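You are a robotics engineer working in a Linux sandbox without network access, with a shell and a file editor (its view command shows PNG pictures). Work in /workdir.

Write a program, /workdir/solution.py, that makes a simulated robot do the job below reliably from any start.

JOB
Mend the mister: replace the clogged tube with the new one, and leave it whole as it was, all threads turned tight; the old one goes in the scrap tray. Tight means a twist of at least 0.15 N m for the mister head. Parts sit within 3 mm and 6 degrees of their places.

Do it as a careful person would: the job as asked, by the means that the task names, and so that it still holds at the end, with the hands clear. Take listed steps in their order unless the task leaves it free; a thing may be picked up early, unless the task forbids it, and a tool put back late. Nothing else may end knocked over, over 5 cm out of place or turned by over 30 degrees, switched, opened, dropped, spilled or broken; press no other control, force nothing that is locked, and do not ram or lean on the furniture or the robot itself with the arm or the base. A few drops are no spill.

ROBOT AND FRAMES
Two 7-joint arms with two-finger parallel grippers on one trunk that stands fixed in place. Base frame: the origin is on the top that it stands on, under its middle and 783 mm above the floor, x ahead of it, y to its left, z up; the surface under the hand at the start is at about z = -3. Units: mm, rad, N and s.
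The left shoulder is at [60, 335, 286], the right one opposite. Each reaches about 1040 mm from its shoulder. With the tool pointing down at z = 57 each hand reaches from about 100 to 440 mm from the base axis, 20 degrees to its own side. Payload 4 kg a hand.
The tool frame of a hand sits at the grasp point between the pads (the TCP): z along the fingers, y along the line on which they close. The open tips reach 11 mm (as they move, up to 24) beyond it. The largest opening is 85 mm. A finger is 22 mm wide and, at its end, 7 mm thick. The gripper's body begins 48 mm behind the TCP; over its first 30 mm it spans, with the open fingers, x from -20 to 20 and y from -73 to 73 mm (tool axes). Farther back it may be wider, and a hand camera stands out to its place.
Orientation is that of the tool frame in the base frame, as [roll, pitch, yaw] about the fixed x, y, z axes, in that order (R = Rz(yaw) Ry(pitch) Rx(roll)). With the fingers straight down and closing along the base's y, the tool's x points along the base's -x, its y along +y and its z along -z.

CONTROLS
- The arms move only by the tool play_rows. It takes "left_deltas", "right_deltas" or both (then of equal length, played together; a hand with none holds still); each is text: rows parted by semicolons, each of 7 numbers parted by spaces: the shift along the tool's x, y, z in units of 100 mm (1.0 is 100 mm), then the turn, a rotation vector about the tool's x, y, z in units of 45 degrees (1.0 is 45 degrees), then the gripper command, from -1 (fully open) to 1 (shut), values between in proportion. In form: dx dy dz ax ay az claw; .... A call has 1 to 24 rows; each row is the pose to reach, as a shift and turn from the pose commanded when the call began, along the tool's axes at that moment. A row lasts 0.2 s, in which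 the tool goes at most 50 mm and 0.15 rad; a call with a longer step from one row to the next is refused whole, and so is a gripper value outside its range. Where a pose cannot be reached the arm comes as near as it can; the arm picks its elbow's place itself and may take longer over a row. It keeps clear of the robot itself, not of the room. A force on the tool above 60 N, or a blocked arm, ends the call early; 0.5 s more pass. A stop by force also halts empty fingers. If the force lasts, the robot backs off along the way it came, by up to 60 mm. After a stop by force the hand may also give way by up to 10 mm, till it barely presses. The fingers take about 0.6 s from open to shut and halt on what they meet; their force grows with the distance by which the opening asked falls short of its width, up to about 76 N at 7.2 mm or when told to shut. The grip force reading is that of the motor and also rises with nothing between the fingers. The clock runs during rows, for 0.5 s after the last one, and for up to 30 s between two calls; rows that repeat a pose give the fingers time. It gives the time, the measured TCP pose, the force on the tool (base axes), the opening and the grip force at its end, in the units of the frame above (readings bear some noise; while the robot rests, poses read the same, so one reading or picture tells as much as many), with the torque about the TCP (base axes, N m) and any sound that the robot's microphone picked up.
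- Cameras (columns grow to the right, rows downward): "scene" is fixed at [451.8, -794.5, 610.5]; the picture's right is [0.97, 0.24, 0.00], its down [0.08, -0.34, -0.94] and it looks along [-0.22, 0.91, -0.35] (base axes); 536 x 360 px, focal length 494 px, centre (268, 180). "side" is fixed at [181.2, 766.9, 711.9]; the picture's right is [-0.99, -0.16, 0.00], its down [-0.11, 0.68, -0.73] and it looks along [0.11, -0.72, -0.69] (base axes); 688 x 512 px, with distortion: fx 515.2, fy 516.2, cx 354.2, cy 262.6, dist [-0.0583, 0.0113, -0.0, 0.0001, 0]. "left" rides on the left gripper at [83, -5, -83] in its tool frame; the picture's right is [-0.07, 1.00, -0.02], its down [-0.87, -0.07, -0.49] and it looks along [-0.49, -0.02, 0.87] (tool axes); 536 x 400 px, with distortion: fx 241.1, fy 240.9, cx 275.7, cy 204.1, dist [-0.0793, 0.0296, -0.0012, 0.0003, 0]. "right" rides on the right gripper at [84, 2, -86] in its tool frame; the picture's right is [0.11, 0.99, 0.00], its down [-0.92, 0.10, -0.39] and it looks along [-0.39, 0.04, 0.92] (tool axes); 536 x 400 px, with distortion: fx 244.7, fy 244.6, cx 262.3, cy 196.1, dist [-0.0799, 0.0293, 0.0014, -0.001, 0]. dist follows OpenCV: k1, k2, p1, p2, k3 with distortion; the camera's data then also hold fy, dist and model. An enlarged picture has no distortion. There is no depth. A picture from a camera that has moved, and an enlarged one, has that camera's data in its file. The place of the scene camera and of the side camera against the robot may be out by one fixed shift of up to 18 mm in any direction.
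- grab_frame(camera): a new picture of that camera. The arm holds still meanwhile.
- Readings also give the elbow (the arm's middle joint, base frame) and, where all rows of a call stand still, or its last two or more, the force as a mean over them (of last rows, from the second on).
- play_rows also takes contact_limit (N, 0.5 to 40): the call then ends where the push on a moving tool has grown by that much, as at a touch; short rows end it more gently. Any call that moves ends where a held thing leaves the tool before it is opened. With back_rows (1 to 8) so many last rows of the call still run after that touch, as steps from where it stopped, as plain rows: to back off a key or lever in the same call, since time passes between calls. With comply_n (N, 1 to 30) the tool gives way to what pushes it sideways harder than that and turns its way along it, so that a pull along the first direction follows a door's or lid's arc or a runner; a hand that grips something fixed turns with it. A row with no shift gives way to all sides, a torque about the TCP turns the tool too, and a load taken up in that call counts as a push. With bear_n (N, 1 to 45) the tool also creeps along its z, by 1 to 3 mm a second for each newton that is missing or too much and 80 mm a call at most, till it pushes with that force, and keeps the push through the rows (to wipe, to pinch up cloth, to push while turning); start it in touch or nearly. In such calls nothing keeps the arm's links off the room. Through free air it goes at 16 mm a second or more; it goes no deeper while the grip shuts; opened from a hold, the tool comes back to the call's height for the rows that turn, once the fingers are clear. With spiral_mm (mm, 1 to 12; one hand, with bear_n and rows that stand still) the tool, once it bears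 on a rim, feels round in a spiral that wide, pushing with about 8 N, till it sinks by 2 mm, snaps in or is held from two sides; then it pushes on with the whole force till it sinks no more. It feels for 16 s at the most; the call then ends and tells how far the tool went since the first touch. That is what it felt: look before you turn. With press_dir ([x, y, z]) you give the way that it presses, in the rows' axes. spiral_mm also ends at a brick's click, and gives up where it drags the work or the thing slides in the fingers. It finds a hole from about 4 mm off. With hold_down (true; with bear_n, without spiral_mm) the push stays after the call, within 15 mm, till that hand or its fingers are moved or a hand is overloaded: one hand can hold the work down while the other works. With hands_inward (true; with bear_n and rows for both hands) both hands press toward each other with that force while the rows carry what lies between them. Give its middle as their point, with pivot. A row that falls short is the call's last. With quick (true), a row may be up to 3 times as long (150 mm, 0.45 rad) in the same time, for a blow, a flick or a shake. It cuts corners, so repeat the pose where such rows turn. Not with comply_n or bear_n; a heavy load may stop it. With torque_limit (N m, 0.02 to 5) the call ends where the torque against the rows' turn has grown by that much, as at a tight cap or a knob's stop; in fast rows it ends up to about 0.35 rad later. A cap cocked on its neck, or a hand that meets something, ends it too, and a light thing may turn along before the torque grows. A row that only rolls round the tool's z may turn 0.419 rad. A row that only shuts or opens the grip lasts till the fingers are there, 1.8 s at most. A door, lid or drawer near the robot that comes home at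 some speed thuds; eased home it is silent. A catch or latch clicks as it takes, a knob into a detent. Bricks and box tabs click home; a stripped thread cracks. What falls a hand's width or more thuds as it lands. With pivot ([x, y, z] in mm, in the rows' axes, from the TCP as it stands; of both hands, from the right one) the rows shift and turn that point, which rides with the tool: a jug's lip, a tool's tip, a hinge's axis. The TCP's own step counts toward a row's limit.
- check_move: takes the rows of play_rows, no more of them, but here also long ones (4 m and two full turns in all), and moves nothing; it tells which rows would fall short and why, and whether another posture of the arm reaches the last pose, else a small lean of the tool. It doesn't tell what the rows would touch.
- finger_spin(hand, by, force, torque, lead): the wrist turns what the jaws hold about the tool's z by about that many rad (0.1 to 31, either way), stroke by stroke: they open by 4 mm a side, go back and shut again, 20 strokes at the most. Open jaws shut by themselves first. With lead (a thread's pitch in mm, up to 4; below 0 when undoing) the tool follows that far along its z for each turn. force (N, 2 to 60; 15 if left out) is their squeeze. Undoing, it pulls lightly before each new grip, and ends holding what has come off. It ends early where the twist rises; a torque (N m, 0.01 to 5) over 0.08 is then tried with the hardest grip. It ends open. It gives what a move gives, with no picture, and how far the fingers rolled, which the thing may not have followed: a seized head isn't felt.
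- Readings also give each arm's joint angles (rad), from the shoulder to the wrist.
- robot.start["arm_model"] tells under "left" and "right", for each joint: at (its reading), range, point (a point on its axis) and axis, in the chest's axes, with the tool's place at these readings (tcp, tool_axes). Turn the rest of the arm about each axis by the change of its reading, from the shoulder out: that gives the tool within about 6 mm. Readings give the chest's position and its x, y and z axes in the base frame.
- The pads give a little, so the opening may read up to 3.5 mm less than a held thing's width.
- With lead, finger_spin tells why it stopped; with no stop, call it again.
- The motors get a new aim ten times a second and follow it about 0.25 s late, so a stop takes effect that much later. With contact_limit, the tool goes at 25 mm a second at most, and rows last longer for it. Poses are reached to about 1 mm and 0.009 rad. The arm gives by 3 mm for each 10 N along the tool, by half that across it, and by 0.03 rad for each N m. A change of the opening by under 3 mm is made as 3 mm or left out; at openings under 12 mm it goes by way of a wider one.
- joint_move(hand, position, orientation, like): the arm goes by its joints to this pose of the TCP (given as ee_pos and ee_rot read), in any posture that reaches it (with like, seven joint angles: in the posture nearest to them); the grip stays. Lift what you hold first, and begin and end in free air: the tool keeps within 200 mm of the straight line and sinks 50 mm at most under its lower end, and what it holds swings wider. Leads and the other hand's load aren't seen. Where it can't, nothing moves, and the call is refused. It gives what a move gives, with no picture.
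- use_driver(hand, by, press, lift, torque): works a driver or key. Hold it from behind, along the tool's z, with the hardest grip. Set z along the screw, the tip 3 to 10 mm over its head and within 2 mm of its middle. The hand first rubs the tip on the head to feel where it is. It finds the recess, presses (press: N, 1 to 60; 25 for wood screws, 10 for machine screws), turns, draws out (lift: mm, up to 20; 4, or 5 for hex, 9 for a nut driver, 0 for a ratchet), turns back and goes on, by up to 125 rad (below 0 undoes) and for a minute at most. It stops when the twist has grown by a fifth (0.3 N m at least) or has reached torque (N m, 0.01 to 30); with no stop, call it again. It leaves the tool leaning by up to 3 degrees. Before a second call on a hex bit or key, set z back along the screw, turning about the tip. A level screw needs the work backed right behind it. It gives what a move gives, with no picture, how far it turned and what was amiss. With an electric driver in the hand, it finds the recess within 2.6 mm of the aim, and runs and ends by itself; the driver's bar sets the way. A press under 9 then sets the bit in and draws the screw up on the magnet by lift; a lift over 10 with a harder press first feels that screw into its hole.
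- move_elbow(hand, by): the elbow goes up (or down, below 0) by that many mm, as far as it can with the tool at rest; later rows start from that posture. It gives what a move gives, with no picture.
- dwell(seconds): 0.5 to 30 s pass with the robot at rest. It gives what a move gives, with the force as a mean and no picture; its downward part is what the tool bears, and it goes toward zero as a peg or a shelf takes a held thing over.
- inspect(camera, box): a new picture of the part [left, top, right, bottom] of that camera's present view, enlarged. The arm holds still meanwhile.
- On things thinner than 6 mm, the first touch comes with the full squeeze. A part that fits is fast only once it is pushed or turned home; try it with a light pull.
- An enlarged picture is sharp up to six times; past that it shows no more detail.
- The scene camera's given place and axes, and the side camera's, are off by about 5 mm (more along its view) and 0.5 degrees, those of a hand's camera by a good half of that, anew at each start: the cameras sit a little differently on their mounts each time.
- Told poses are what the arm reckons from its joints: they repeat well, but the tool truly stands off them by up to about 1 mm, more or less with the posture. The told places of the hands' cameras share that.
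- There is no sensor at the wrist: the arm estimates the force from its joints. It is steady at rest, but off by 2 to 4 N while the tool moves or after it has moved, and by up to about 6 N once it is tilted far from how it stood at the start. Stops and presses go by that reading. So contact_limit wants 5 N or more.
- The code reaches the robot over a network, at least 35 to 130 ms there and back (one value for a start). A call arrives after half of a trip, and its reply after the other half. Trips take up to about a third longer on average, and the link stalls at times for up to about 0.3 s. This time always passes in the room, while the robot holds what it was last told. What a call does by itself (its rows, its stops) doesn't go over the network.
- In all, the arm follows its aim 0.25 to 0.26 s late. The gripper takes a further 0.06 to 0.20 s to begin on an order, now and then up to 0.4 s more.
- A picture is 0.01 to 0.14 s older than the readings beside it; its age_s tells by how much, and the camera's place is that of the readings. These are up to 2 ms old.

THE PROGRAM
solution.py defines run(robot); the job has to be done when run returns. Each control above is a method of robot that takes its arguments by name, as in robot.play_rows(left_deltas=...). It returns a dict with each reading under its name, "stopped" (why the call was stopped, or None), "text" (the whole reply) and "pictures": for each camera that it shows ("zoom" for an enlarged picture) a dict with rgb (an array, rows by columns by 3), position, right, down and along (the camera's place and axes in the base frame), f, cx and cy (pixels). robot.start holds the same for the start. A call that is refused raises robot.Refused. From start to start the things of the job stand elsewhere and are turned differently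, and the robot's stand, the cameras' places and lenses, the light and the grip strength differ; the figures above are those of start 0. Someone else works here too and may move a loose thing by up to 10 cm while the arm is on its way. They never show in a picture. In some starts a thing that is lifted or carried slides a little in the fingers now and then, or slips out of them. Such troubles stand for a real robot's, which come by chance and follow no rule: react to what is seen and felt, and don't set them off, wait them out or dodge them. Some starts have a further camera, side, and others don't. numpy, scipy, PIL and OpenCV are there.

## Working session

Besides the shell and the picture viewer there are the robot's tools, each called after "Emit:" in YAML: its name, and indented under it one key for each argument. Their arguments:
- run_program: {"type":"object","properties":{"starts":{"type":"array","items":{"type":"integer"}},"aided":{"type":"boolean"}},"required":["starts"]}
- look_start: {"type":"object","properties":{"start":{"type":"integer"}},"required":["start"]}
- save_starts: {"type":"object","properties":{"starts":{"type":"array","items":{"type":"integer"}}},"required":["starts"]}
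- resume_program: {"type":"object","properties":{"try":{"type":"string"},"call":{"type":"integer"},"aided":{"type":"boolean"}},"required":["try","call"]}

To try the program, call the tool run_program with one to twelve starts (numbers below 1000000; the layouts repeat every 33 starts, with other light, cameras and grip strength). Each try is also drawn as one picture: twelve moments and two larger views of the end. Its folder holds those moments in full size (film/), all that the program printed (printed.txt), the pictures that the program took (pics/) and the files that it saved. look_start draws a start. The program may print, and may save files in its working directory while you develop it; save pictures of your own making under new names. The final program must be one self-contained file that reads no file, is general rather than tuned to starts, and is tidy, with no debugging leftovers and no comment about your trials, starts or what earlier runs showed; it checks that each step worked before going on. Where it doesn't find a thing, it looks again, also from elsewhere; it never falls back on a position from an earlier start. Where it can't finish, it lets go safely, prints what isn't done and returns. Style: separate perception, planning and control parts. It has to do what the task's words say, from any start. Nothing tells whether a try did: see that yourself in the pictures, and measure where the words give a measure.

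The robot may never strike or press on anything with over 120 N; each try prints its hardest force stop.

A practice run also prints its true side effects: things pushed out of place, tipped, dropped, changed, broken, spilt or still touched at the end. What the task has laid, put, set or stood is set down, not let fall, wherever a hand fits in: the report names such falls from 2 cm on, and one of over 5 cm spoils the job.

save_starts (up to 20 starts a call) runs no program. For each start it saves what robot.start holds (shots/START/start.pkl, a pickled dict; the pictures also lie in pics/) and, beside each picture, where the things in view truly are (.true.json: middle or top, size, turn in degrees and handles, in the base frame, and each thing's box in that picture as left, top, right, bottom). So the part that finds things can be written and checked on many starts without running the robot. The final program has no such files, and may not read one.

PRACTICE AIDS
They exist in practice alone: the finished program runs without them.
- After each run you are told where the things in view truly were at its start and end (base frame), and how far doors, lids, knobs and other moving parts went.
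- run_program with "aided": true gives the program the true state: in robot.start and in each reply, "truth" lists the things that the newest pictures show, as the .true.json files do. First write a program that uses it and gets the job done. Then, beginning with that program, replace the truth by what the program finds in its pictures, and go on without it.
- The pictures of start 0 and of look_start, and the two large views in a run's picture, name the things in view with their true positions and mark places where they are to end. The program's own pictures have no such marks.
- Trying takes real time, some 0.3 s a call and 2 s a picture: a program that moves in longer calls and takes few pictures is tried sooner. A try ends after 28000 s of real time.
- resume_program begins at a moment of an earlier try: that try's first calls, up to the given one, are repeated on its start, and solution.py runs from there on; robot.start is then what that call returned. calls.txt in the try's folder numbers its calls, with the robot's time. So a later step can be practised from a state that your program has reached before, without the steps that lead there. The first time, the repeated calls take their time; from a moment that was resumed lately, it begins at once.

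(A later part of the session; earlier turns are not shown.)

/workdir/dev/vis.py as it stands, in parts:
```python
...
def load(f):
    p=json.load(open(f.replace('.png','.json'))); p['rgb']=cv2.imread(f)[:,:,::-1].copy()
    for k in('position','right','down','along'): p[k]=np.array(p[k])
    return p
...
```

```bash
cd /workdir && cut -c1-330 runs/034_start5031/log.txt | sed 's/, / /g' | head -12; for r in runs/*_start{15,4041,3018,2028,1005}; do [ -f $r/log.txt ] && { echo $r; grep ' L \[' $r/log.txt | head -3 | cut -c1-200| sed 's/, / /g'; }; done 2>/dev/null
```

```text
1 t 5.2 joint move_joints<swing<swing<travel [] R [691.0 -60.8 371.5] F [2.2 -0.4 1.6] Mz -0.14 -0.04 w 85.2 q [0.5 0.4 0.1 1.7 0.9 0.1 0.8]  
2 t 10.2 joint move_joints<swing<swing<travel [] R [300.2 -40.4 299.8] F [0.8 -0.1 -1.4] Mz 0.07 -0.02 w 85.2 q [0.0 0.3 -0.0 2.3 1.9 -1.3 -0.6]  
3 t 11.0 play_ move<settle<go<stand_back [1] R [300.4 -40.3 299.8] F [0.5 0.1 -1.4] Mz 0.05 -0.01 w 85.2 q [0.0 0.3 -0.0 2.3 1.9 -1.3 -0.6]  
4 t 14.2 joint move_joints<swing<travel<go [] L [304.5 507.3 321.5] F [-0.2 -0.9 -0.6] Mz -0.05 0.02 w 85.2 q [-1.1 0.0 -0.5 1.8 -0.0 1.3 -1.3] stopped (left hand): the arm was blocked; the commanded pose is now the measured one ['the left wrist leant on something up to 28 N' 'stops so far: 1' 'stopped (left hand): 
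5 t 15.1 play_ travel<go<stand_back<find_things [1] R [300.4 -40.2 299.8] F [0.7 0.1 -1.4] Mz 0.07 -0.07 w 85.2 q [0.0 0.3 -0.0 2.3 1.9 -1.3 -0.6]  ['the left wrist leant on something up to 7 N' 'stops so far: 1']
6 t 15.9 play_ move<settle<go<stand_back [1] R [300.4 -40.2 299.9] F [0.5 -0.1 -1.3] Mz 0.03 -0.03 w 85.2 q [0.0 0.3 -0.0 2.3 1.9 -1.3 -0.6]  ['the left wrist leant on something up to 7 N' 'stops so far: 1']
7 t 17.4 joint move_joints<swing<travel<go [] L [303.1 502.8 321.0] F [0.7 0.6 -1.0] Mz -0.03 0.14 w 85.2 q [-1.1 0.0 -0.5 1.8 -0.0 1.3 -1.2] stopped (left hand): the arm was blocked (hand on something outside); the commanded pose is now the measured one ['the left wrist leant on something up to 89 N' 'hardest press 
8 t 18.3 play_ travel<go<stand_back<find_things [1] R [300.3 -40.1 299.9] F [1.1 0.1 -1.3] Mz 0.16 -0.04 w 85.2 q [0.0 0.3 -0.0 2.3 1.9 -1.3 -0.6]  ['the left wrist leant on something up to 7 N' 'hardest press of base trunk or arm so far: 74 N' 'stops so far: 2']
9 t 19.1 play_ move<settle<go<stand_back [1] R [300.3 -40.1 299.9] F [1.1 0.3 -1.3] Mz 0.16 -0.04 w 85.2 q [0.0 0.3 -0.0 2.3 1.9 -1.3 -0.6]  ['the left wrist leant on something up to 7 N' 'hardest press of base trunk or arm so far: 74 N' 'stops so far: 2']
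10 t 20.6 joint move_joints<swing<travel<go [] L [301.4 506.1 321.5] F [-1.6 0.2 -0.3] Mz -0.09 0.11 w 85.2 q [-1.1 0.0 -0.5 1.8 -0.0 1.3 -1.1] stopped (left hand): the arm was blocked (hand on something outside); the commanded pose is now the measured one ['the left wrist leant on something up to 73 N' 'hardest pres
11 t 21.5 play_ travel<go<stand_back<find_things [1] R [300.3 -40.1 299.9] F [0.8 -0.1 -1.1] Mz 0.11 -0.12 w 85.2 q [0.0 0.3 -0.0 2.3 1.9 -1.3 -0.6]  ['the left wrist leant on something up to 11 N' 'hardest press of base trunk or arm so far: 74 N' 'stops so far: 3']
12 t 22.3 play_ move<settle<go<stand_back [1] R [300.3 -40.2 299.9] F [0.9 0.1 -0.8] Mz 0.13 -0.13 w 85.2 q [0.0 0.3 -0.0 2.3 1.9 -1.3 -0.6]  ['the left wrist leant on something up to 11 N' 'hardest press of base trunk or arm so far: 74 N' 'stops so far: 3']
runs/016_start15
4 t 17.9 joint swing<travel<go<find_things [] L [289.9 259.9 330.1] F [1.0 0.1 0.4] Mz 0.06 0.3 w 85.1 q [-0.1 -0.2 -0.3 1.9 -0.1 1.4 -0.2]  
5 t 18.6 play_ move<settle<go<find_things [1] L [289.9 260.1 330.0] F [0.9 0.1 0.5] Mz 0.05 0.3 w 85.1 q [-0.1 -0.2 -0.3 1.9 -0.1 1.4 -0.2]  
17 t 42.6 play_ set_opening<grip<grip_head<unscrew_head [3] L [289.9 260.1 330.1] F [0.8 0.0 0.5] Mz 0.07 0.06 w 46.4 q [-0.1 -0.2 -0.3 1.9 -0.1 1.4 -0.2]  
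runs/028_start4041
4 t 19.0 joint move_joints<swing<travel<go [] L [290.1 259.9 330.0] F [0.7 -0.5 2.7] Mz 0.11 0.25 w 85.1 q [-0.1 -0.2 -0.3 1.9 -0.1 1.4 -0.2]  
5 t 19.8 play_ move<settle<go<stand_back [1] L [290.1 260.0 330.1] F [0.8 -0.5 2.7] Mz 0.11 0.24 w 85.1 q [-0.1 -0.2 -0.3 1.9 -0.1 1.4 -0.2]  
17 t 44.7 play_ set_opening<grip<_grip2<grip_head [3] L [290.1 260.0 330.1] F [0.9 -0.1 3.0] Mz 0.1 0.27 w 48.3 q [-0.1 -0.2 -0.3 1.9 -0.1 1.4 -0.2]  
```

View /workdir/runs/034_start5031/film.png

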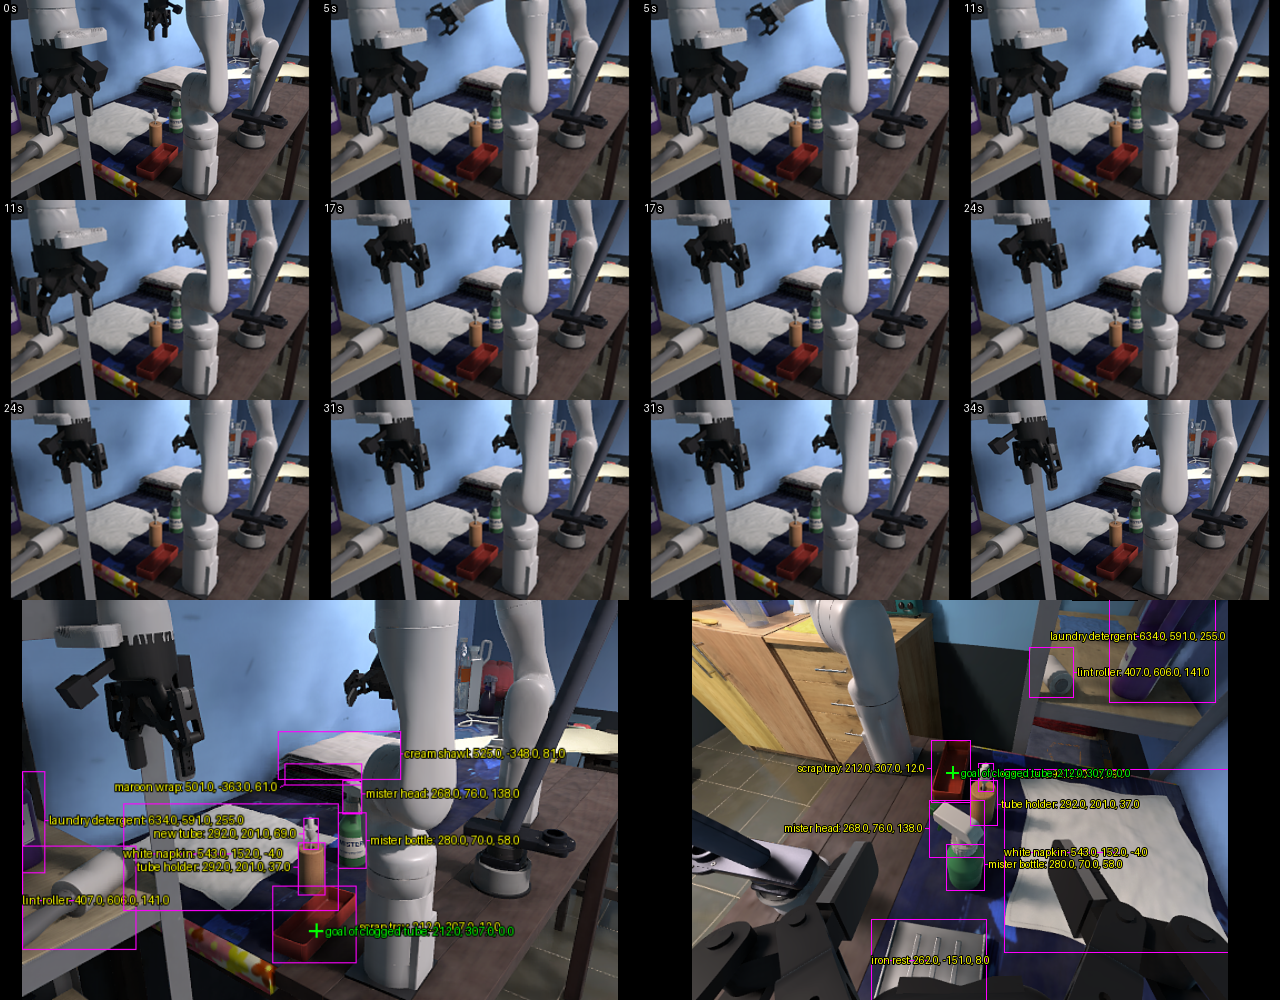

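Emit:
save_starts:
  starts: [5031]

```text
shots/5031: start.pkl, pics/000_scene.true.json, pics/000_right.true.json, pics/000_left.true.json, pics/000_side.true.json
```

```bash
cd /workdir && cat > dev/starts.py <<'E'
import pickle,glob,sys,numpy as np
np.set_printoptions(precision=1,suppress=True,linewidth=200)
ns=sorted((int(f.split('/')[-2]) for f in glob.glob('/workdir/shots/*/start.pkl')),key=lambda n:(n%33,n))
for n in ns:
    if n<int(sys.argv[1]): continue
    d=pickle.load(open(f'/workdir/shots/{n}/start.pkl','rb'))
    f=lambda h:' '.join(map(str,np.round(d[h+'_ee_pos']).astype(int)))+(' rot '+str(np.round(d[h+'_ee_rot'],1)) if abs(abs(d[h+'_ee_rot'][2])-3.14)>.1 or abs(d[h+'_ee_rot'][1])>.1 else '')
    print(n%33,n,'L',f('left'),'R',f('right'),'side' if 'side' in d['pictures'] else '')
E
python dev/starts.py 0
```

```text
0 0 L 377 391 377 R 370 70 370 side
0 33 L 304 450 419 R 374 44 338 side
1 1 L 334 429 406 R 371 59 363 side
1 34 L 371 397 332 R 371 63 276 side
2 2 L 415 496 389 R 376 16 339 side
2 35 L 316 442 424 R 371 58 352 side
3 3 L 258 381 403 R 375 28 285 side
3 36 L 271 372 388 R 375 24 284 side
4 4 L 355 516 392 R 375 18 359 side
4 37 L 396 510 375 R 370 72 399 side
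5 5 L 366 509 398 R 376 21 279 side
5 38 L 425 451 389 R 376 7 310 side
6 6 L 374 483 376 R 376 18 304 side
6 39 L 424 491 332 R 374 38 375 side
7 7 L 299 349 341 R 376 15 384 side
8 8 L 255 383 337 R 372 58 356 side
9 9 L 275 368 347 R 373 47 283 side
10 10 L 350 416 411 R 371 62 281 side
11 11 L 337 313 395 R 376 0 352 side
12 12 L 324 436 426 R 375 24 366 side
13 13 L 315 335 403 R 372 57 358 side
14 14 L 329 183 379 R 373 -50 332 side
15 15 L 279 366 336 R 458 40 360 side
15 5031 L 180 652 310 R 373 52 364 side
16 16 L 388 381 427 R 376 -12 387 side
17 17 L 324 327 409 R 376 7 357 side
18 18 L 297 455 412 R 376 9 353 side
19 19 L 310 447 421 R 376 5 291 side
20 20 L 349 299 351 R 372 -58 360 side
21 21 L 361 406 428 R 377 4 332 side
22 22 L 395 487 402 R 374 39 307 side
23 23 L 386 382 319 R 375 -34 329 side
24 24 L 255 382 364 R 371 59 376 side
25 25 L 285 361 304 R 376 -22 383 side
26 26 L 286 360 429 R 459 20 366 side
27 27 L 354 294 363 R 458 -41 360 side
28 28 L 446 469 324 R 376 19 325 side
29 29 L 221 304 321 R 376 -8 328 side
30 30 L 326 434 425 R 377 8 319 side
31 31 L 318 441 419 R 369 72 326 side
32 32 L 268 374 381 R 374 36 328 side
```

Emit:
save_starts:
  starts: [48,81,114,147,180,213,246,279,312,345,43,76,109,142,175,40,73,106,139,172]

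```text
shots/48: start.pkl, pics/000_scene.true.json, pics/000_right.true.json, pics/000_left.true.json, pics/000_side.true.json
shots/81: start.pkl, pics/000_scene.true.json, pics/000_right.true.json, pics/000_left.true.json, pics/000_side.true.json
shots/114: start.pkl, pics/000_scene.true.json, pics/000_right.true.json, pics/000_left.true.json, pics/000_side.true.json
shots/147: start.pkl, pics/000_scene.true.json, pics/000_right.true.json, pics/000_left.true.json, pics/000_side.true.json
shots/180: start.pkl, pics/000_scene.true.json, pics/000_right.true.json, pics/000_left.true.json, pics/000_side.true.json
shots/213: start.pkl, pics/000_scene.true.json, pics/000_right.true.json, pics/000_left.true.json, pics/000_side.true.json
shots/246: start.pkl, pics/000_scene.true.json, pics/000_right.true.json, pics/000_left.true.json, pics/000_side.true.json
shots/279: start.pkl, pics/000_scene.true.json, pics/000_right.true.json, pics/000_left.true.json, pics/000_side.true.json
shots/312: start.pkl, pics/000_scene.true.json, pics/000_right.true.json, pics/000_left.true.json, pics/000_side.true.json
shots/345: start.pkl, pics/000_scene.true.json, pics/000_right.true.json, pics/000_left.true.json, pics/000_side.true.json
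shots/43: start.pkl, pics/000_scene.true.json, pics/000_right.true.json, pics/000_left.true.json, pics/000_side.true.json
shots/76: start.pkl, pics/000_scene.true.json, pics/000_right.true.json, pics/000_left.true.json, pics/000_side.true.json
shots/109: start.pkl, pics/000_scene.true.json, pics/000_right.true.json, pics/000_left.true.json, pics/000_side.true.json
shots/142: start.pkl, pics/000_scene.true.json, pics/000_right.true.json, pics/000_left.true.json, pics/000_side.true.json
shots/175: start.pkl, pics/000_scene.true.json, pics/000_right.true.json, pics/000_left.true.json, pics/000_side.true.json
shots/40: start.pkl, pics/000_scene.true.json, pics/000_right.true.json, pics/000_left.true.json, pics/000_side.true.json
shots/73: start.pkl, pics/000_scene.true.json, pics/000_right.true.json, pics/000_left.true.json, pics/000_side.true.json
shots/106: start.pkl, pics/000_scene.true.json, pics/000_right.true.json, pics/000_left.true.json, pics/000_side.true.json
shots/139: start.pkl, pics/000_scene.true.json, pics/000_right.true.json, pics/000_left.true.json, pics/000_side.true.json
shots/172: start.pkl, pics/000_scene.true.json, pics/000_right.true.json, pics/000_left.true.json, pics/000_side.true.json
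```

```bash
cd /workdir && python dev/starts.py 40; python - <<'E'
import pickle,json
d=pickle.load(open('/workdir/shots/5031/start.pkl','rb')); print(d['left_joint angles'],d['left_elbow'],d['left_ee_rot'])
names=set()
for c in ('scene','side','left','right'):
    t=json.load(open(f'/workdir/shots/5031/pics/000_{c}.true.json'))
    t=t if isinstance(t,list) else t.get('things',t)
    names|={x['name'] for x in t}
print(names)
import cv2,numpy as np
ims=[cv2.resize(d['pictures'][c]['rgb'],(600,440)) for c in ('scene','side','left','right')]
cv2.imwrite('/tmp/m.png',cv2.cvtColor(np.vstack([np.hstack(ims[:2]),np.hstack(ims[2:])]),cv2.COLOR_RGB2BGR))
E
```

```text
7 40 L 330 432 376 R 374 37 348 side
7 73 L 311 339 431 R 374 43 354 side
7 106 L 344 305 373 R 458 -32 380 side
7 139 L 333 318 384 R 375 33 383 side
7 172 L 293 354 431 R 376 0 358 side
10 43 L 349 417 406 R 372 57 281 side
10 76 L 338 426 375 R 375 29 349 side
10 109 L 264 377 399 R 373 45 281 side
10 142 L 343 421 378 R 369 71 364 side
10 175 L 327 434 411 R 372 53 308 side
15 48 L 304 344 327 R 372 56 286 side
15 81 L 273 369 336 R 376 1 326 side
15 114 L 282 364 378 R 376 28 313 side
15 147 L 295 353 414 R 377 -2 308 side
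15 180 L 292 354 416 R 374 37 286 side
15 213 L 317 334 416 R 376 -9 389 side
15 246 L 395 373 349 R 376 -1 286 side
15 279 L 277 367 384 R 376 -6 387 side
15 312 L 329 321 401 R 376 -4 286 side
15 345 L 298 350 416 R 460 -17 360 side
15 5031 L 180 652 310 R 373 52 364 side
[-1.421, 0.106, -0.223, 1.74, 0.023, 1.299, -1.95] [61.1, 373.9, 703.9] [-3.14, 0.0, -3.142]
{'scrap', 'mister head', 'iron rest', 'lint roller', 'white napkin', 'mister bottle', 'new tube', 'tube holder'}
```

View /tmp/m.png

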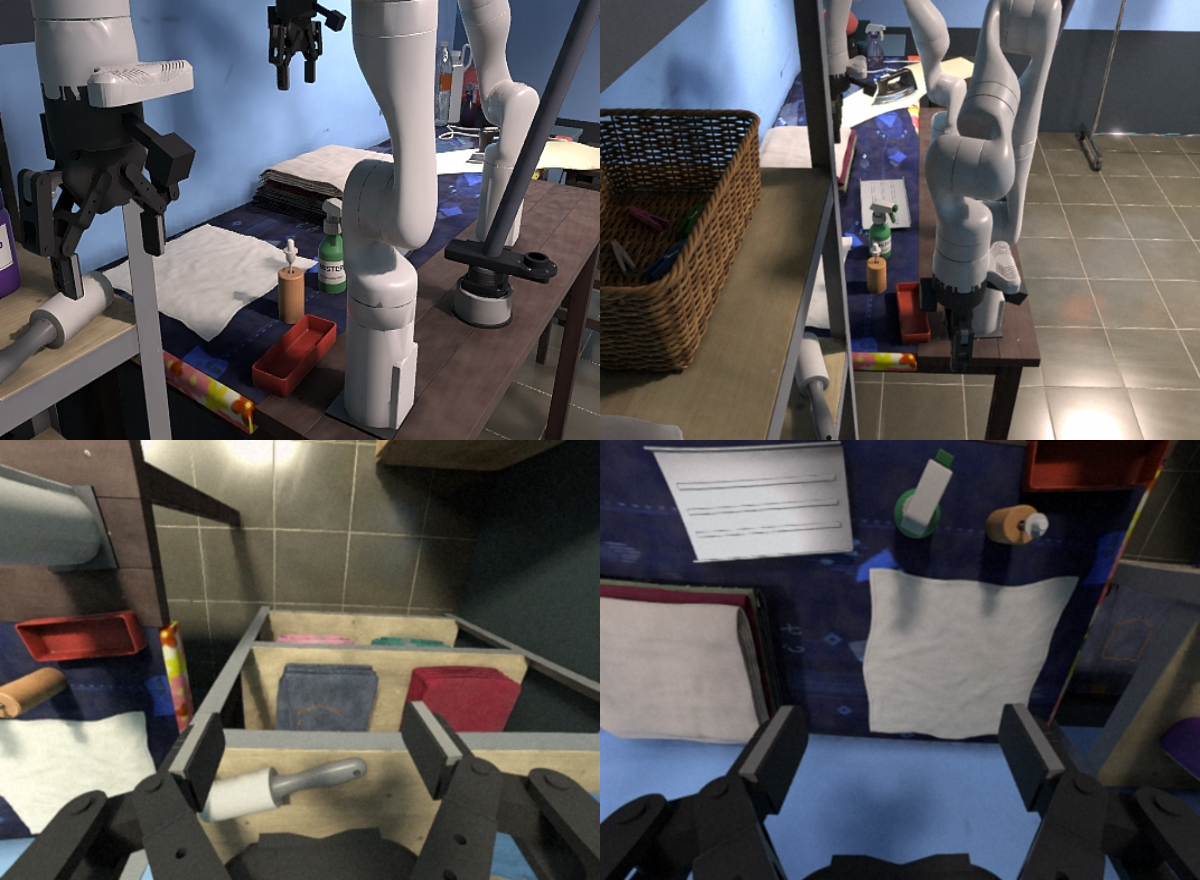

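```bash
cd /workdir && ls && wc -l src/*.py && cat src/3_planning.py
```

```text
build.sh
dev
fk.sh
lg.sh
mont.py
pics
runs
shots
solution.py
src
start0
tab.py
  113 src/0_geometry.py
  230 src/1_shapes.py
  406 src/2_perception.py
  474 src/3_planning.py
  169 src/4_control.py
  377 src/5_job.py
 1769 total


# ================================================================== planning

LOW_CLUTTER, TALL_CLUTTER, UNSEEN_HEIGHT = 30.0, 100.0, 205.0
WANTED_GAP, TRAVEL_GAP, GRAZE = 25.0, 15.0, 5.0
HOVER = 65.0
HEAD_OPENING, STUB_OPENING, LAY_OPENING = 48.0, 32.0, 24.0
ROW_JOINT_STEP = 0.18  # a joint keeps up with this much in a row; beyond it the elbow swings out instead
UPRIGHT = 0.07  # a joint move steers by the elbow, so it can't turn an upper arm that leans less than this
LOOKOUT = np.array([290.0, 260.0, 0.0])
# Leans of the hand against a part's axis, in degrees, with their costs; below 0 its camera sees little of a tube.
LAYING_LEANS = {38: 0, 50: 0, 65: 0, 90: 0, 115: 1, -38: 2.5, -50: 2.5, -65: 2.5, -90: 2.5, -115: 3.5}
FITTING_LEANS = {0: 0, 20: 0.5, 40: 1.5, 60: 3, 75: 4, 90: 5, -20: 4, -40: 5, -60: 6, -75: 7}
HEAD_LEANS = {0: 0, 22: 10, -22: 10, 45: 14, -45: 14}


class Arm:
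    """The kinematics of one arm.  All methods work on stacks of postures."""

    def __init__(self, start, side):
        model = start["arm_model"][side]
        chest = frame(start["chest position"], *np.array(start["chest axes"])[1:])
        self.zero = np.array(model["at"])
        self.low, self.high = np.array(model["range"]).T
        self.points = place(chest, np.array(model["point"]))
        self.axes = unit(np.array(model["axis"]) @ chest[:3, :3].T)
        tool_turn = Rotation.from_matrix(np.array(model["tool_axes"]).T).as_rotvec()
        self.tool = chest @ pose(model["tcp"], tool_turn)
        self.skews = [np.cross(np.eye(3), axis) for axis in self.axes]
        self.shoulder = self.points[1]
        self.column = np.array([(*self.points[0, :2], z, 52) for z in range(15, 230, 30)] + [(*self.shoulder, 72)])

    def forward(self, q):
        """The tool poses, and a point on each joint's axis, and the axes."""
        moved = np.tile(np.eye(4), (len(q), 1, 1))
        points, axes = [], []
        for angle, point, axis, skew in zip((q - self.zero).T[..., None, None], self.points, self.axes, self.skews):
            points.append(moved[:, :3, :3] @ point + moved[:, :3, 3])
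            axes.append(moved[:, :3, :3] @ axis)
            moved[:, :3, :3] = moved[:, :3, :3] @ (np.eye(3) + np.sin(angle) * skew + (1 - np.cos(angle)) * (skew @ skew))
            moved[:, :3, 3] = points[-1] - moved[:, :3, :3] @ point
        return moved @ self.tool, np.stack(points, 1), np.stack(axes, 1)

    def solve(self, goals, q, steps, free=np.ones(7)):
        """Least-motion steps toward the goals; gives the postures and which of them got there."""
        for _ in range(steps):
            tools, points, axes = self.forward(q)
            turns = Rotation.from_matrix(goals[:, :3, :3] @ tools[:, :3, :3].transpose(0, 2, 1)).as_rotvec()
            error = np.hstack([(goals[:, :3, 3] - tools[:, :3, 3]) / 300, turns])
            rates = np.concatenate([np.cross(axes, tools[:, None, :3, 3] - points) / 300, axes], 2) * free[:, None]
            step = (rates @ np.linalg.solve(rates.transpose(0, 2, 1) @ rates + 1e-3 * np.eye(6), error[..., None]))[..., 0]
            q = q + step / np.maximum(1, np.abs(step).max(1, keepdims=True) / 0.6)
        return q, np.linalg.norm(error, axis=1) < 4e-3

    def margin(self, q):
        """How far each joint is from the nearer end of its range."""
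        return np.minimum(q - self.low, self.high - q)

    def postures(self, goals):
        """Elbow-up postures that reach the goals, and the index of the goal that each one reaches."""
        wrists = goals[:, :3, 3] - goals[:, :3, 2] * np.linalg.norm(self.tool[:3, 3] - self.points[5])
        heading = azimuth_of((wrists - self.shoulder).T) * self.axes[0, 2]
        q = np.tile([0, 0.6, 0, 1.8, 0, 0.8, 0], (len(goals), 1))
        q[:, 0] = heading
        held_swing = np.array([1, 1, 0, 1, 1, 1, 1.0])
        turned = self.forward(q)[0]
        turned[:, :3, :3] = goals[:, :3, :3]
        turned[:, :3, 3] = self.forward(q)[1][:, 5] + goals[:, :3, 3] - wrists
        q = self.solve(turned, q, 10, np.array([0, 0, 0, 0, 1, 1, 1.0]))[0]
        q = self.solve(goals, q, 8, held_swing)[0]
        flipped = q * [1, 1, 1, 1, 1, -1, 1] + [0, 0, 0, 0, np.pi, 0, np.pi]
        q = np.vstack([wrist + swing * np.eye(7)[2] for wrist in (q, flipped) for swing in (0, -0.3, 0.3, -0.7, 0.7)])
        index = np.arange(len(q)) % len(goals)
        q, reached = self.solve(goals[index], q, 8, held_swing)
        q = (q + np.pi) % TURN - np.pi
        reached &= self.margin(q).min(1) > 0.01
        return q[reached], index[reached]

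    def follow(self, q, routes):
        """The postures that rows take from q along the routes, and which routes can be followed."""
        trail, possible = [], np.ones(len(q), bool)
        for goals in routes.transpose(1, 0, 2, 3):
            q, reached = self.solve(goals, q, 4)
            possible &= reached & (self.margin(q).min(1) > 0.01)
            trail.append(q)
        return np.stack(trail, 1), possible

    @staticmethod
    def links(points):
        """Ball centres along the upper arm and the forearm."""
        upper = np.linspace(points[:, 1], points[:, 3], 9, axis=1)[:, 1:]
        return upper, np.linspace(points[:, 3], points[:, 5], 8, axis=1)[:, 1:]


class Room:
    """The space that the arms may use: over the table, around the things of the job."""

    MAST = np.array([(0, 0, 30, 55), (0, 0, 85, 55), (55, 0, 110, 38), (-60, 0, 110, 40)]
                    + [(30 - 0.24 * z, 0, z, 30) for z in range(150, 800, 50)], float)

    def __init__(self, scene, left_start):
        self.scene, self.unseen, self.far = scene, UNSEEN_HEIGHT, np.inf
        self.left_corner = np.array([170, max(left_start[1, 3], LOOKOUT[1]) + 130])
        self.right_corner = np.array([0.0, 0.0])
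        self.random = np.random.default_rng(0)

    def enclose(self):
        """Bound the space by the things: a wall, furniture at the left or piles at the right may stand just beyond."""
        scene, self.unseen = self.scene, -np.inf
        bottle, tray = scene.bottle.position, scene.tray.balls(scene.tray.pose)
        self.far = max(thing.position[0] for thing in scene.known()) + 270
        self.left_corner = np.array([min(170, tray[:, 0].mean()), max(tray[:, 1].max() + 35, scene.holder.position[1] + 75)])
        self.right_corner = np.array([max(360, bottle[0] + 55), bottle[1] - 175])

    def admit(self, thing):
        """Widen the space to a thing that now stands near or beyond its bounds."""
        if (thing.position[:2] > self.left_corner - (0, 60)).all():
            self.left_corner[1] = thing.position[1] + 60

    def gaps(self, centres, radii, floor):
        """The least gaps of stacks of balls to the table and to the three bounds."""
        x, y, z = np.moveaxis(centres, -1, 0)
        height = z - self.scene.table
        below = height - np.maximum(floor, self.unseen)
        left = box_distance([self.left_corner[0] - x, self.left_corner[1] - y])
        right = box_distance([self.right_corner[0] - x, y - self.right_corner[1], height - TALL_CLUTTER])
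        return [(gap - radii).min(1) for gap in (below, right, left, self.far - x)]


def box_distance(outside):
    """The signed distance from a box, given how far a point lies outside each of its faces."""
    return np.linalg.norm(np.maximum(outside, 0), axis=0) + np.minimum(np.max(outside, axis=0), 0)


class Planner:
    """Chooses poses and ways for one hand, with its load, while all else stands still.

    The hand may come closer to the things and the other hand by `graze` than the balls that cover them allow.
    """

    def __init__(self, room, hand, other, opening=None, ignore=(), load=None, graze=0.0):
        self.room, self.arm, self.q = room, hand.arm, hand.q
        opening = hand.width if opening is None else opening
        thing, grasp = load or (hand.held, hand.grasp)
        low = [finger_balls(opening)] + ([thing.balls(grasp)] if thing else [])
        self.balls = np.vstack([gripper_balls(opening)] + low)
        rising = np.interp(-self.balls[:, 2], (30, 120), (0, LOW_CLUTTER))
        self.floor = np.where(np.arange(len(self.balls)) < len(gripper_balls(opening)), rising, -8.0)
        links = np.hstack(other.arm.links(other.arm.forward(other.q[None])[1]))[0]
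        self.groups = [np.vstack([other.balls - (0, 0, 0, graze), np.column_stack([links, np.full(len(links), 50)])]),
                       np.vstack([Room.MAST, hand.arm.column, other.arm.column])]
        self.groups += [t.balls(t.pose) - (0, 0, 0, graze) for t in room.scene.known() if t not in (thing, *ignore)]

    def ball_gaps(self, centres, radii, floor, groups):
        gaps = self.room.gaps(centres, radii, floor)
        for group in groups:
            nearest = [(cdist(part, group[:, :3]) - group[:, 3]).min(1)
                       for part in np.array_split(centres.reshape(-1, 3), 1 + centres.size // 12000)]
            gaps.append((np.concatenate(nearest).reshape(len(centres), -1) - radii).min(1))
        return np.stack(gaps, 1)

    def hand_gaps(self, tools):
        """For each tool pose, the hand's gap to each kind of obstacle."""
        return self.ball_gaps(place(tools, self.balls[:, :3]), self.balls[:, 3], self.floor, self.groups)

    def link_gaps(self, q):
        """For each posture, the gaps of the arm's links to the obstacles and to its own hand."""
        tools, points, _ = self.arm.forward(q)
        upper, fore = self.arm.links(points)
        balls = self.balls[self.balls[:, 3] > 4]
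        own = np.linalg.norm(place(tools, balls[:, :3])[:, None] - upper[:, :5, None], axis=-1) - balls[:, 3] - 50
        return np.hstack([self.ball_gaps(fore, 48, LOW_CLUTTER, self.groups),
                          self.ball_gaps(upper, 50, TALL_CLUTTER, self.groups[:1]), own.min((1, 2))[:, None]])

    def gaps(self, q):
        return np.hstack([self.hand_gaps(self.arm.forward(q)[0]), self.link_gaps(q)])

    @staticmethod
    def crowding(gaps, count):
        """The cost of the narrowest gaps along each of so many routes; infinite for a collision."""
        gaps = gaps.reshape(count, -1, gaps.shape[1]).min(1)
        cost = 6 * (np.maximum(0, 1 - gaps / WANTED_GAP) ** 3).sum(1)
        return np.where(gaps.min(1) > 0, cost, np.inf)

    def rate(self, choices, wrist=None, most=80):
        """The whole cost of each (route of tool poses, cost) choice, and the best posture in which to begin it.

        `wrist` is a wish for the angle of the last joint.
        """
        if not choices:
            return np.array([np.inf]), self.q[None]
        routes = np.array([with_stages(route) for route, _ in choices])
        base = [cost for _, cost in choices] + self.crowding(self.hand_gaps(routes.reshape(-1, 4, 4)), len(routes))
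        costs, postures = np.full(len(routes), np.inf), np.zeros((len(routes), 7))
        order = np.argsort(base)[:np.isfinite(base).sum()]
        for first in range(0, len(order), most):
            batch = order[first:first + most]
            if base[batch[0]] > costs.min():
                break
            q, index = self.arm.postures(routes[batch, 0])
            near, reached = self.arm.solve(routes[batch, 0], np.tile(self.q, (len(batch), 1)), 4)
            q, index = np.vstack([q, near[reached]]), np.concatenate([batch[index], batch[reached]])
            if not len(q):
                continue
            trail, possible = self.arm.follow(q, routes[index])
            cost = base[index] + self.crowding(self.link_gaps(trail.reshape(-1, 7)), len(q))
            cost += np.interp(self.arm.margin(trail).min(1), (0, 0.05, 0.15, 0.3), (7, 2.1, 0.7, 0)).sum(1)
            cost += 1.2 * (trail[..., 2] ** 2).max(1) + np.abs(q - self.q) @ [0.3, 0.3, 0.3, 0.3, 0.3, 0.3, 0.1]
            if wrist is not None:
                cost += 0.8 * np.abs(q[:, 6] - wrist)
            for k in np.flatnonzero(possible):
                if cost[k] < costs[index[k]]:
                    costs[index[k]], postures[index[k]] = cost[k], q[k]
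        return costs, postures

    def best(self, choices, wrist=None):
        """The few best routes that differ in posture, each with the posture in which to begin it."""
        choices = list(choices)
        costs, postures = self.rate(choices, wrist)
        for _ in range(3):
            k = costs.argmin()
            if np.isfinite(costs[k]):
                yield np.array(choices[k][0]), postures[k]
            costs[np.abs(postures - postures[k]).max(1) < 0.5] = np.inf

    def serves(self, q, meant, route):
        """Whether the links stay clear along a route that begins in this posture instead of the one that was meant."""
        trails = self.arm.follow(np.array([q, meant]), np.array([with_stages(route)] * 2))[0]
        gaps, meant_gaps = (self.link_gaps(trail).min(0) for trail in trails)
        return (gaps > np.minimum(TRAVEL_GAP, meant_gaps - WANTED_GAP)).all()

    def gaps_to_keep(self, goal):
        """The gaps to keep on a way to the goal: the travel gap, or less where its ends have less."""
        return np.minimum(TRAVEL_GAP, self.gaps(np.array([self.q, goal])).min(0) - 2)

    def detours(self, goal, count, spread):
        """Random postures between the present one and the goal, with the tool raised and drawn to the middle."""
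        random = self.room.random
        share = np.clip(random.uniform(-0.2, 1.2, (count, 1)), 0, 1)
        q = self.q + (goal - self.q) * share + random.normal(0, spread, (count, 7)) * random.uniform(0, 1, (count, 1))
        tools = self.arm.forward(q)[0]
        middle = LOOKOUT + Z * (self.room.scene.table + 370) + random.normal(0, 70, (count, 3))
        return self.arm.solve(shifted(tools, (middle - tools[:, :3, 3]) * random.uniform(0, 1, (count, 3))), q, 5)[0]

    def passable(self, start, end, keep):
        """Whether a joint move between two postures really ends in the second, and keeps these gaps."""
        line = joint_line(start, end, 0.06)
        upright = np.abs(line[:, 1]) < UPRIGHT
        unsteered = upright[-1] * upright.mean() * abs(end[2] - start[2])
        return unsteered < 0.15 and (self.gaps(line) > keep).all()

    def way(self, goal):
        """Postures from the present one to the goal, with a clear joint move between each two, or None."""
        keep = self.gaps_to_keep(goal)
        for count, spread in ((0, 0), (80, 0.3), (160, 0.7), (240, 1.2)):
            nodes = np.array([self.q, goal])
            if count:
                extra = self.detours(goal, count, spread)
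                nodes = np.vstack([nodes, extra[(self.arm.margin(extra).min(1) > 0.08) & (self.gaps(extra) > keep + 3).all(1)]])
            lengths = cdist(nodes, nodes, w=[1, 2, 1, 1.5, 0.7, 0.7, 0.15]) ** (1 + spread) + 0.3
            checked = set()
            for _ in range(250):
                distance, previous = dijkstra(lengths, indices=1, return_predecessors=True)
                if np.isinf(distance[0]):
                    break
                chain = [0]
                while chain[-1] != 1:
                    chain.append(previous[chain[-1]])
                for a, b in zip(chain, chain[1:]):
                    if (a, b) not in checked and not self.passable(nodes[a], nodes[b], keep):
                        lengths[a, b] = lengths[b, a] = 0
                        break
                    checked.add((a, b))
                else:
                    return nodes[chain]
        return None

    def as_rows(self, way, route):
        """The way as tool poses for rows, or None where rows would leave the arm worse placed for the route."""
        dense = np.vstack([joint_line(a, b, 0.01) for a, b in zip(way, way[1:])])
        tools = self.arm.forward(dense)[0]
        rows = [tools[0]]
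        for tool, following in zip(tools[1:], tools[2:]):
            distance, angle = apart(rows[-1], following)
            if distance > 32 or angle > 0.12:
                rows.append(tool)
        rows = np.array(rows[1:] + [tools[-1]])
        (trail,), (possible,) = self.arm.follow(self.q[None], rows[None])
        ends = np.array([way[-1], trail[-1]])
        (meant, onward), _ = self.arm.follow(ends, np.array([with_stages(route)] * 2))
        margin = np.minimum(0.2, self.arm.margin(np.vstack([way, meant])).min(0) - 0.02)
        roomy = (self.arm.margin(np.vstack([trail, onward])) > margin).all()
        alike = np.abs(trail[-1] - way[-1]).max() < 0.15
        smooth = np.abs(np.diff(np.vstack([self.q, trail]), axis=0)).max() < ROW_JOINT_STEP
        clear = (self.gaps(trail) > self.gaps_to_keep(way[-1]) - 2).all()
        return rows if possible and roomy and alike and smooth and clear else None


def joint_line(start, end, step):
    return np.linspace(start, end, 2 + int(np.abs(end - start).max() / step))


def with_stages(route):
    """A route with two more poses between each two of its own."""
    legs = [(start, *offset(start, end)) for start, end in zip(route, route[1:])]
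    return [route[0]] + [start @ pose(shift * k / 3, turn * k / 3) for start, shift, turn in legs for k in (1, 2, 3)]


def strokes(route, sense):
    """Choices that go on from a route with a turn about its own z, by half a turn or less if it must be, and draw back."""
    hover, seat = route
    for angle in np.radians([180, 120, 60]):
        half = pose(turn=Z * sense * angle / 2)
        yield [hover, seat, seat @ half, seat @ half @ half, hover @ half @ half], 6 * (np.pi - angle)


def stroke_angle(route):
    return apart(route[1], route[-1])[1] if len(route) > 2 else 0.0


def for_tool(choices, grasp):
    """The choices that a function gives for a thing held in this grasp, as routes of the tool."""
    return [(np.array(route) @ np.linalg.inv(grasp), cost) for route, cost in choices(grasp)]


def on_tool_axis(grasp):
    """Whether a thing in this grasp hangs straight under the tool, so that a roll turns it about its own axis."""
    return bool(np.hypot(*grasp[:2, 3]) < 2.5 and tilt_of(grasp) > np.pi - 0.04)


def stands(thing):
    return tilt_of(thing.pose) < 0.55


def from_above(tool):
    return tool[2, 2] < -0.35


def right_lookout(table):
    """Choices for the right hand to look along the table, ready to go for the bottle."""
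    return [([pointing((300, y, table + 305), np.radians(100), np.radians(25))], -y / 100) for y in (-40, -90, -140)]


def lookouts(position, table, load):
    """Sets of choices for the left hand to look down on a position, and on the table around."""
    centre = position * (1, 1, 0)
    sets = []
    for shift, height in (((0, 0), 335), ((0, 110), 335), ((-70, 0), 290), ((0, -130), 335), ((90, 0), 290)):
        spot = centre + (*shift, table + height + (60 if load else 0))
        sets.append([([pointing(spot + near * unit(LOOKOUT - centre), azimuth, np.pi / 2)], 4 * abs(azimuth) + near / 20)
                     for azimuth in np.radians(np.arange(-90, 91, 30)) for near in (0, 50, 100)])
    return sets


def bottle_grips(bottle):
    """Side grips on the bottle, so nearly level that the nozzle can swing past the hand's camera."""
    height = min(74, BOTTLE_WALL_TOP * bottle.scale - 3)
    for azimuth, dip in product(np.radians(np.arange(55, 141, 5)), np.radians([12, 14])):
        if 6 + 80 * np.cos(dip) - 100 * np.sin(dip) > min(NOZZLE_REACH * bottle.scale + 7, 63):
            grip = pointing(bottle.position + Z * height - 6 * level(azimuth), azimuth, dip)
            yield [shifted(grip, 8 * Z - HOVER * level(azimuth)), grip], abs(backed(grip, 300)[0, 3] - 240) / 100 + 10 * dip


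def shroud_grips(head, leans):
    """Grips on the head's flat sides, over its axis, for these leans with their costs.  A grip is a tool pose in the thing's frame."""
    for side, (lean, cost) in product((-1, 1), leans.items()):
        pads = frame(Z * ((HEAD_HEIGHT - 21) * head.scale + 8), side * Y, -Z) @ pose(turn=Y * np.radians(lean))
        yield backed(pads, finger_reach(HEAD_WIDTH) - 8), cost


def collar_grips(head):
    """Grips on the collar of a head that has fallen over, past its trigger."""
    for side, lean in product(np.radians([90, 180, 270]), np.radians([65, 80, 95, 110, 125, 140, 160, 180])):
        pads = frame(Z * 11 * head.scale, level(side + np.pi / 2), -level(side) * np.sin(lean) - Z * np.cos(lean))
        for grip in spins(backed(pads, finger_reach(2 * COLLAR_RADIUS) - 8), 2):
            yield grip, 0.0


def head_grips(head):
    return shroud_grips(head, HEAD_LEANS) if stands(head) else collar_grips(head)


def stub_grips(tube, leans):
    """Grips on a tube's stub; a positive lean turns the camera toward its tip."""
    for lean, cost in zip(np.radians(list(leans)), leans.values()):
        tips = Z * (FLANGE_TOP * tube.scale + 3.0 + 11 * abs(np.sin(lean))) - X * 5 * np.sin(lean)
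        yield backed(frame(tips, -Y, -Z * np.cos(lean) - X * np.sin(lean)), finger_reach(2 * STUB_RADIUS)), cost


def filter_grips(tube):
    """Grips on the filter of a lying tube, with the lower corners of the finger tips."""
    for lean in np.radians([60, 90, 120, -60, -90, -120]):
        corner = frame(Z * 7 * tube.scale - X * 4 * np.sign(lean), -Y, -Z * np.cos(lean) - X * np.sin(lean))
        yield backed(corner @ pose(X * 11 * np.sin(2 * lean)), finger_reach(2 * FILTER_RADIUS)), 3 + 4 * abs(np.cos(lean))


def rescue_grips(part):
    """All grips on a fallen part."""
    return [*stub_grips(part, {0: 0, **LAYING_LEANS}), *filter_grips(part)] if part.shape.round else head_grips(part)


def grip_sizes(part):
    """The opening with which to come to a part, and its width between the fingers."""
    if part.shape.round:
        return STUB_OPENING, 2 * STUB_RADIUS * part.scale
    return HEAD_OPENING, (HEAD_WIDTH if stands(part) else 2 * COLLAR_RADIUS) * part.scale


def picks(thing, grips):
    """Routes that take a thing from above, in one of these grips, and lift it clear."""
    drawn_out = thing.pose[:3, 2] * (NECK_TOP - TUBE_SEAT + 18) * thing.scale
    lift = drawn_out if thing.shape.round and stands(thing) else Z * HOVER
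    for spin, (grip, cost) in product(spins(thing.pose, 24 if thing.shape.round else 1), grips):
        tool = spin @ grip
        if np.isfinite(cost) and from_above(tool):
            yield [backed(tool, HOVER), tool, shifted(tool, lift)], cost


def head_strokes(head, sense):
    """Routes that take the head along its axis and turn it."""
    for grip, _ in shroud_grips(head, {0: 0}):
        yield from strokes([head.pose @ backed(grip, HOVER), head.pose @ grip], sense)


def open_places(scene, thing, grasp):
    """Routes for a thing down onto bare table, away from where the hand has still to work.

    It stands upright if it can; else it lies well out from the robot, with its top toward it.
    """
    others = np.vstack([other.balls(other.pose)[:, :2] for other in (scene.holder, scene.tray)])
    spots = scene.spots
    room = cdist(spots[:, :2], others).min(1)
    from_bottle = np.linalg.norm(spots - scene.bottle.position, axis=1)
    costs = (np.maximum(0, 170 - room) / 45) ** 2 + (np.maximum(0, 110 - from_bottle) / 25) ** 2 + from_bottle / 150
    costs += 4 * scene.spot_flaws
    shape = thing.shape
    for turn, cost in zip(shape.rests, shape.rest_costs):
        rest = turn @ pose(-Z * shape.mark.middle[2] * thing.scale)
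        rest = min(spins(rest, 72 if shape.round else 1), key=lambda spin: spin[2, :3] @ grasp[2, :3])
        if np.isfinite(cost) and from_above(rest @ np.linalg.inv(grasp)):
            lying = np.sin(tilt_of(rest))
            totals = costs + cost + lying * np.maximum(0, 250 - spots[:, 0]) / 10
            for k, where in product(np.argsort(totals)[:120], spins(pose(Z * thing.depth(rest)), 8) @ rest):
                yield [shifted(where, spots[k] + 45 * Z), shifted(where, spots[k])], totals[k] + 3 * (lying - where[0, 2])


def tray_lays(tray, tube, grasp):
    """Routes for a tube down into the tray, tip first and nearly level, with the hand above it."""
    room, length = TRAY_SIZE[0] * tray.scale[0] - 2 * TRAY_WALL, TUBE_LENGTH * tube.scale
    hand_up = pose(turn=-Z * azimuth_of(-grasp[2, :3]))
    for end, slope, roll in product((0, np.pi), np.radians([5, 8, 11, 14, 18]), np.radians([0, -15, 15, -30, 30])):
        heading = level(azimuth_of(tray.pose[:3, 0]) + end)
        tip = tray.position - heading * (room / 2 - min(10, (room - length) / 2))
        tip += Z * (TRAY_FLOOR + FILTER_RADIUS * tube.scale + 2)
        lay = frame(tip, np.cross(heading, Z), heading * np.cos(slope) + Z * np.sin(slope)) @ pose(turn=Z * roll) @ hand_up
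        yield [shifted(lay, HOVER * Z), lay], 60 * slope ** 2 + abs(roll)


def insertions(bottle, above, seat):
    """Routes down the bottle's axis from one nominal height to another, any way round."""
    return [([start, end], 0.0) for start, end in zip(spins(bottle.at_height(above), 24), spins(bottle.at_height(seat), 24))]


def tube_insertions(bottle, _grasp):
    """Routes for a tube into the bottle; they are the same for any grasp."""
    return insertions(bottle, NECK_TOP + 14, TUBE_SEAT)


def head_insertions(bottle, grasp):
    """Routes for the head onto the neck, with its first stroke if the grasp allows that."""
    choices = insertions(bottle, TUBE_SEAT + TUBE_LENGTH + 10, THREAD_START)
    return [choice for route, _ in choices for choice in strokes(route, -1)] if on_tool_axis(grasp) else choices
```

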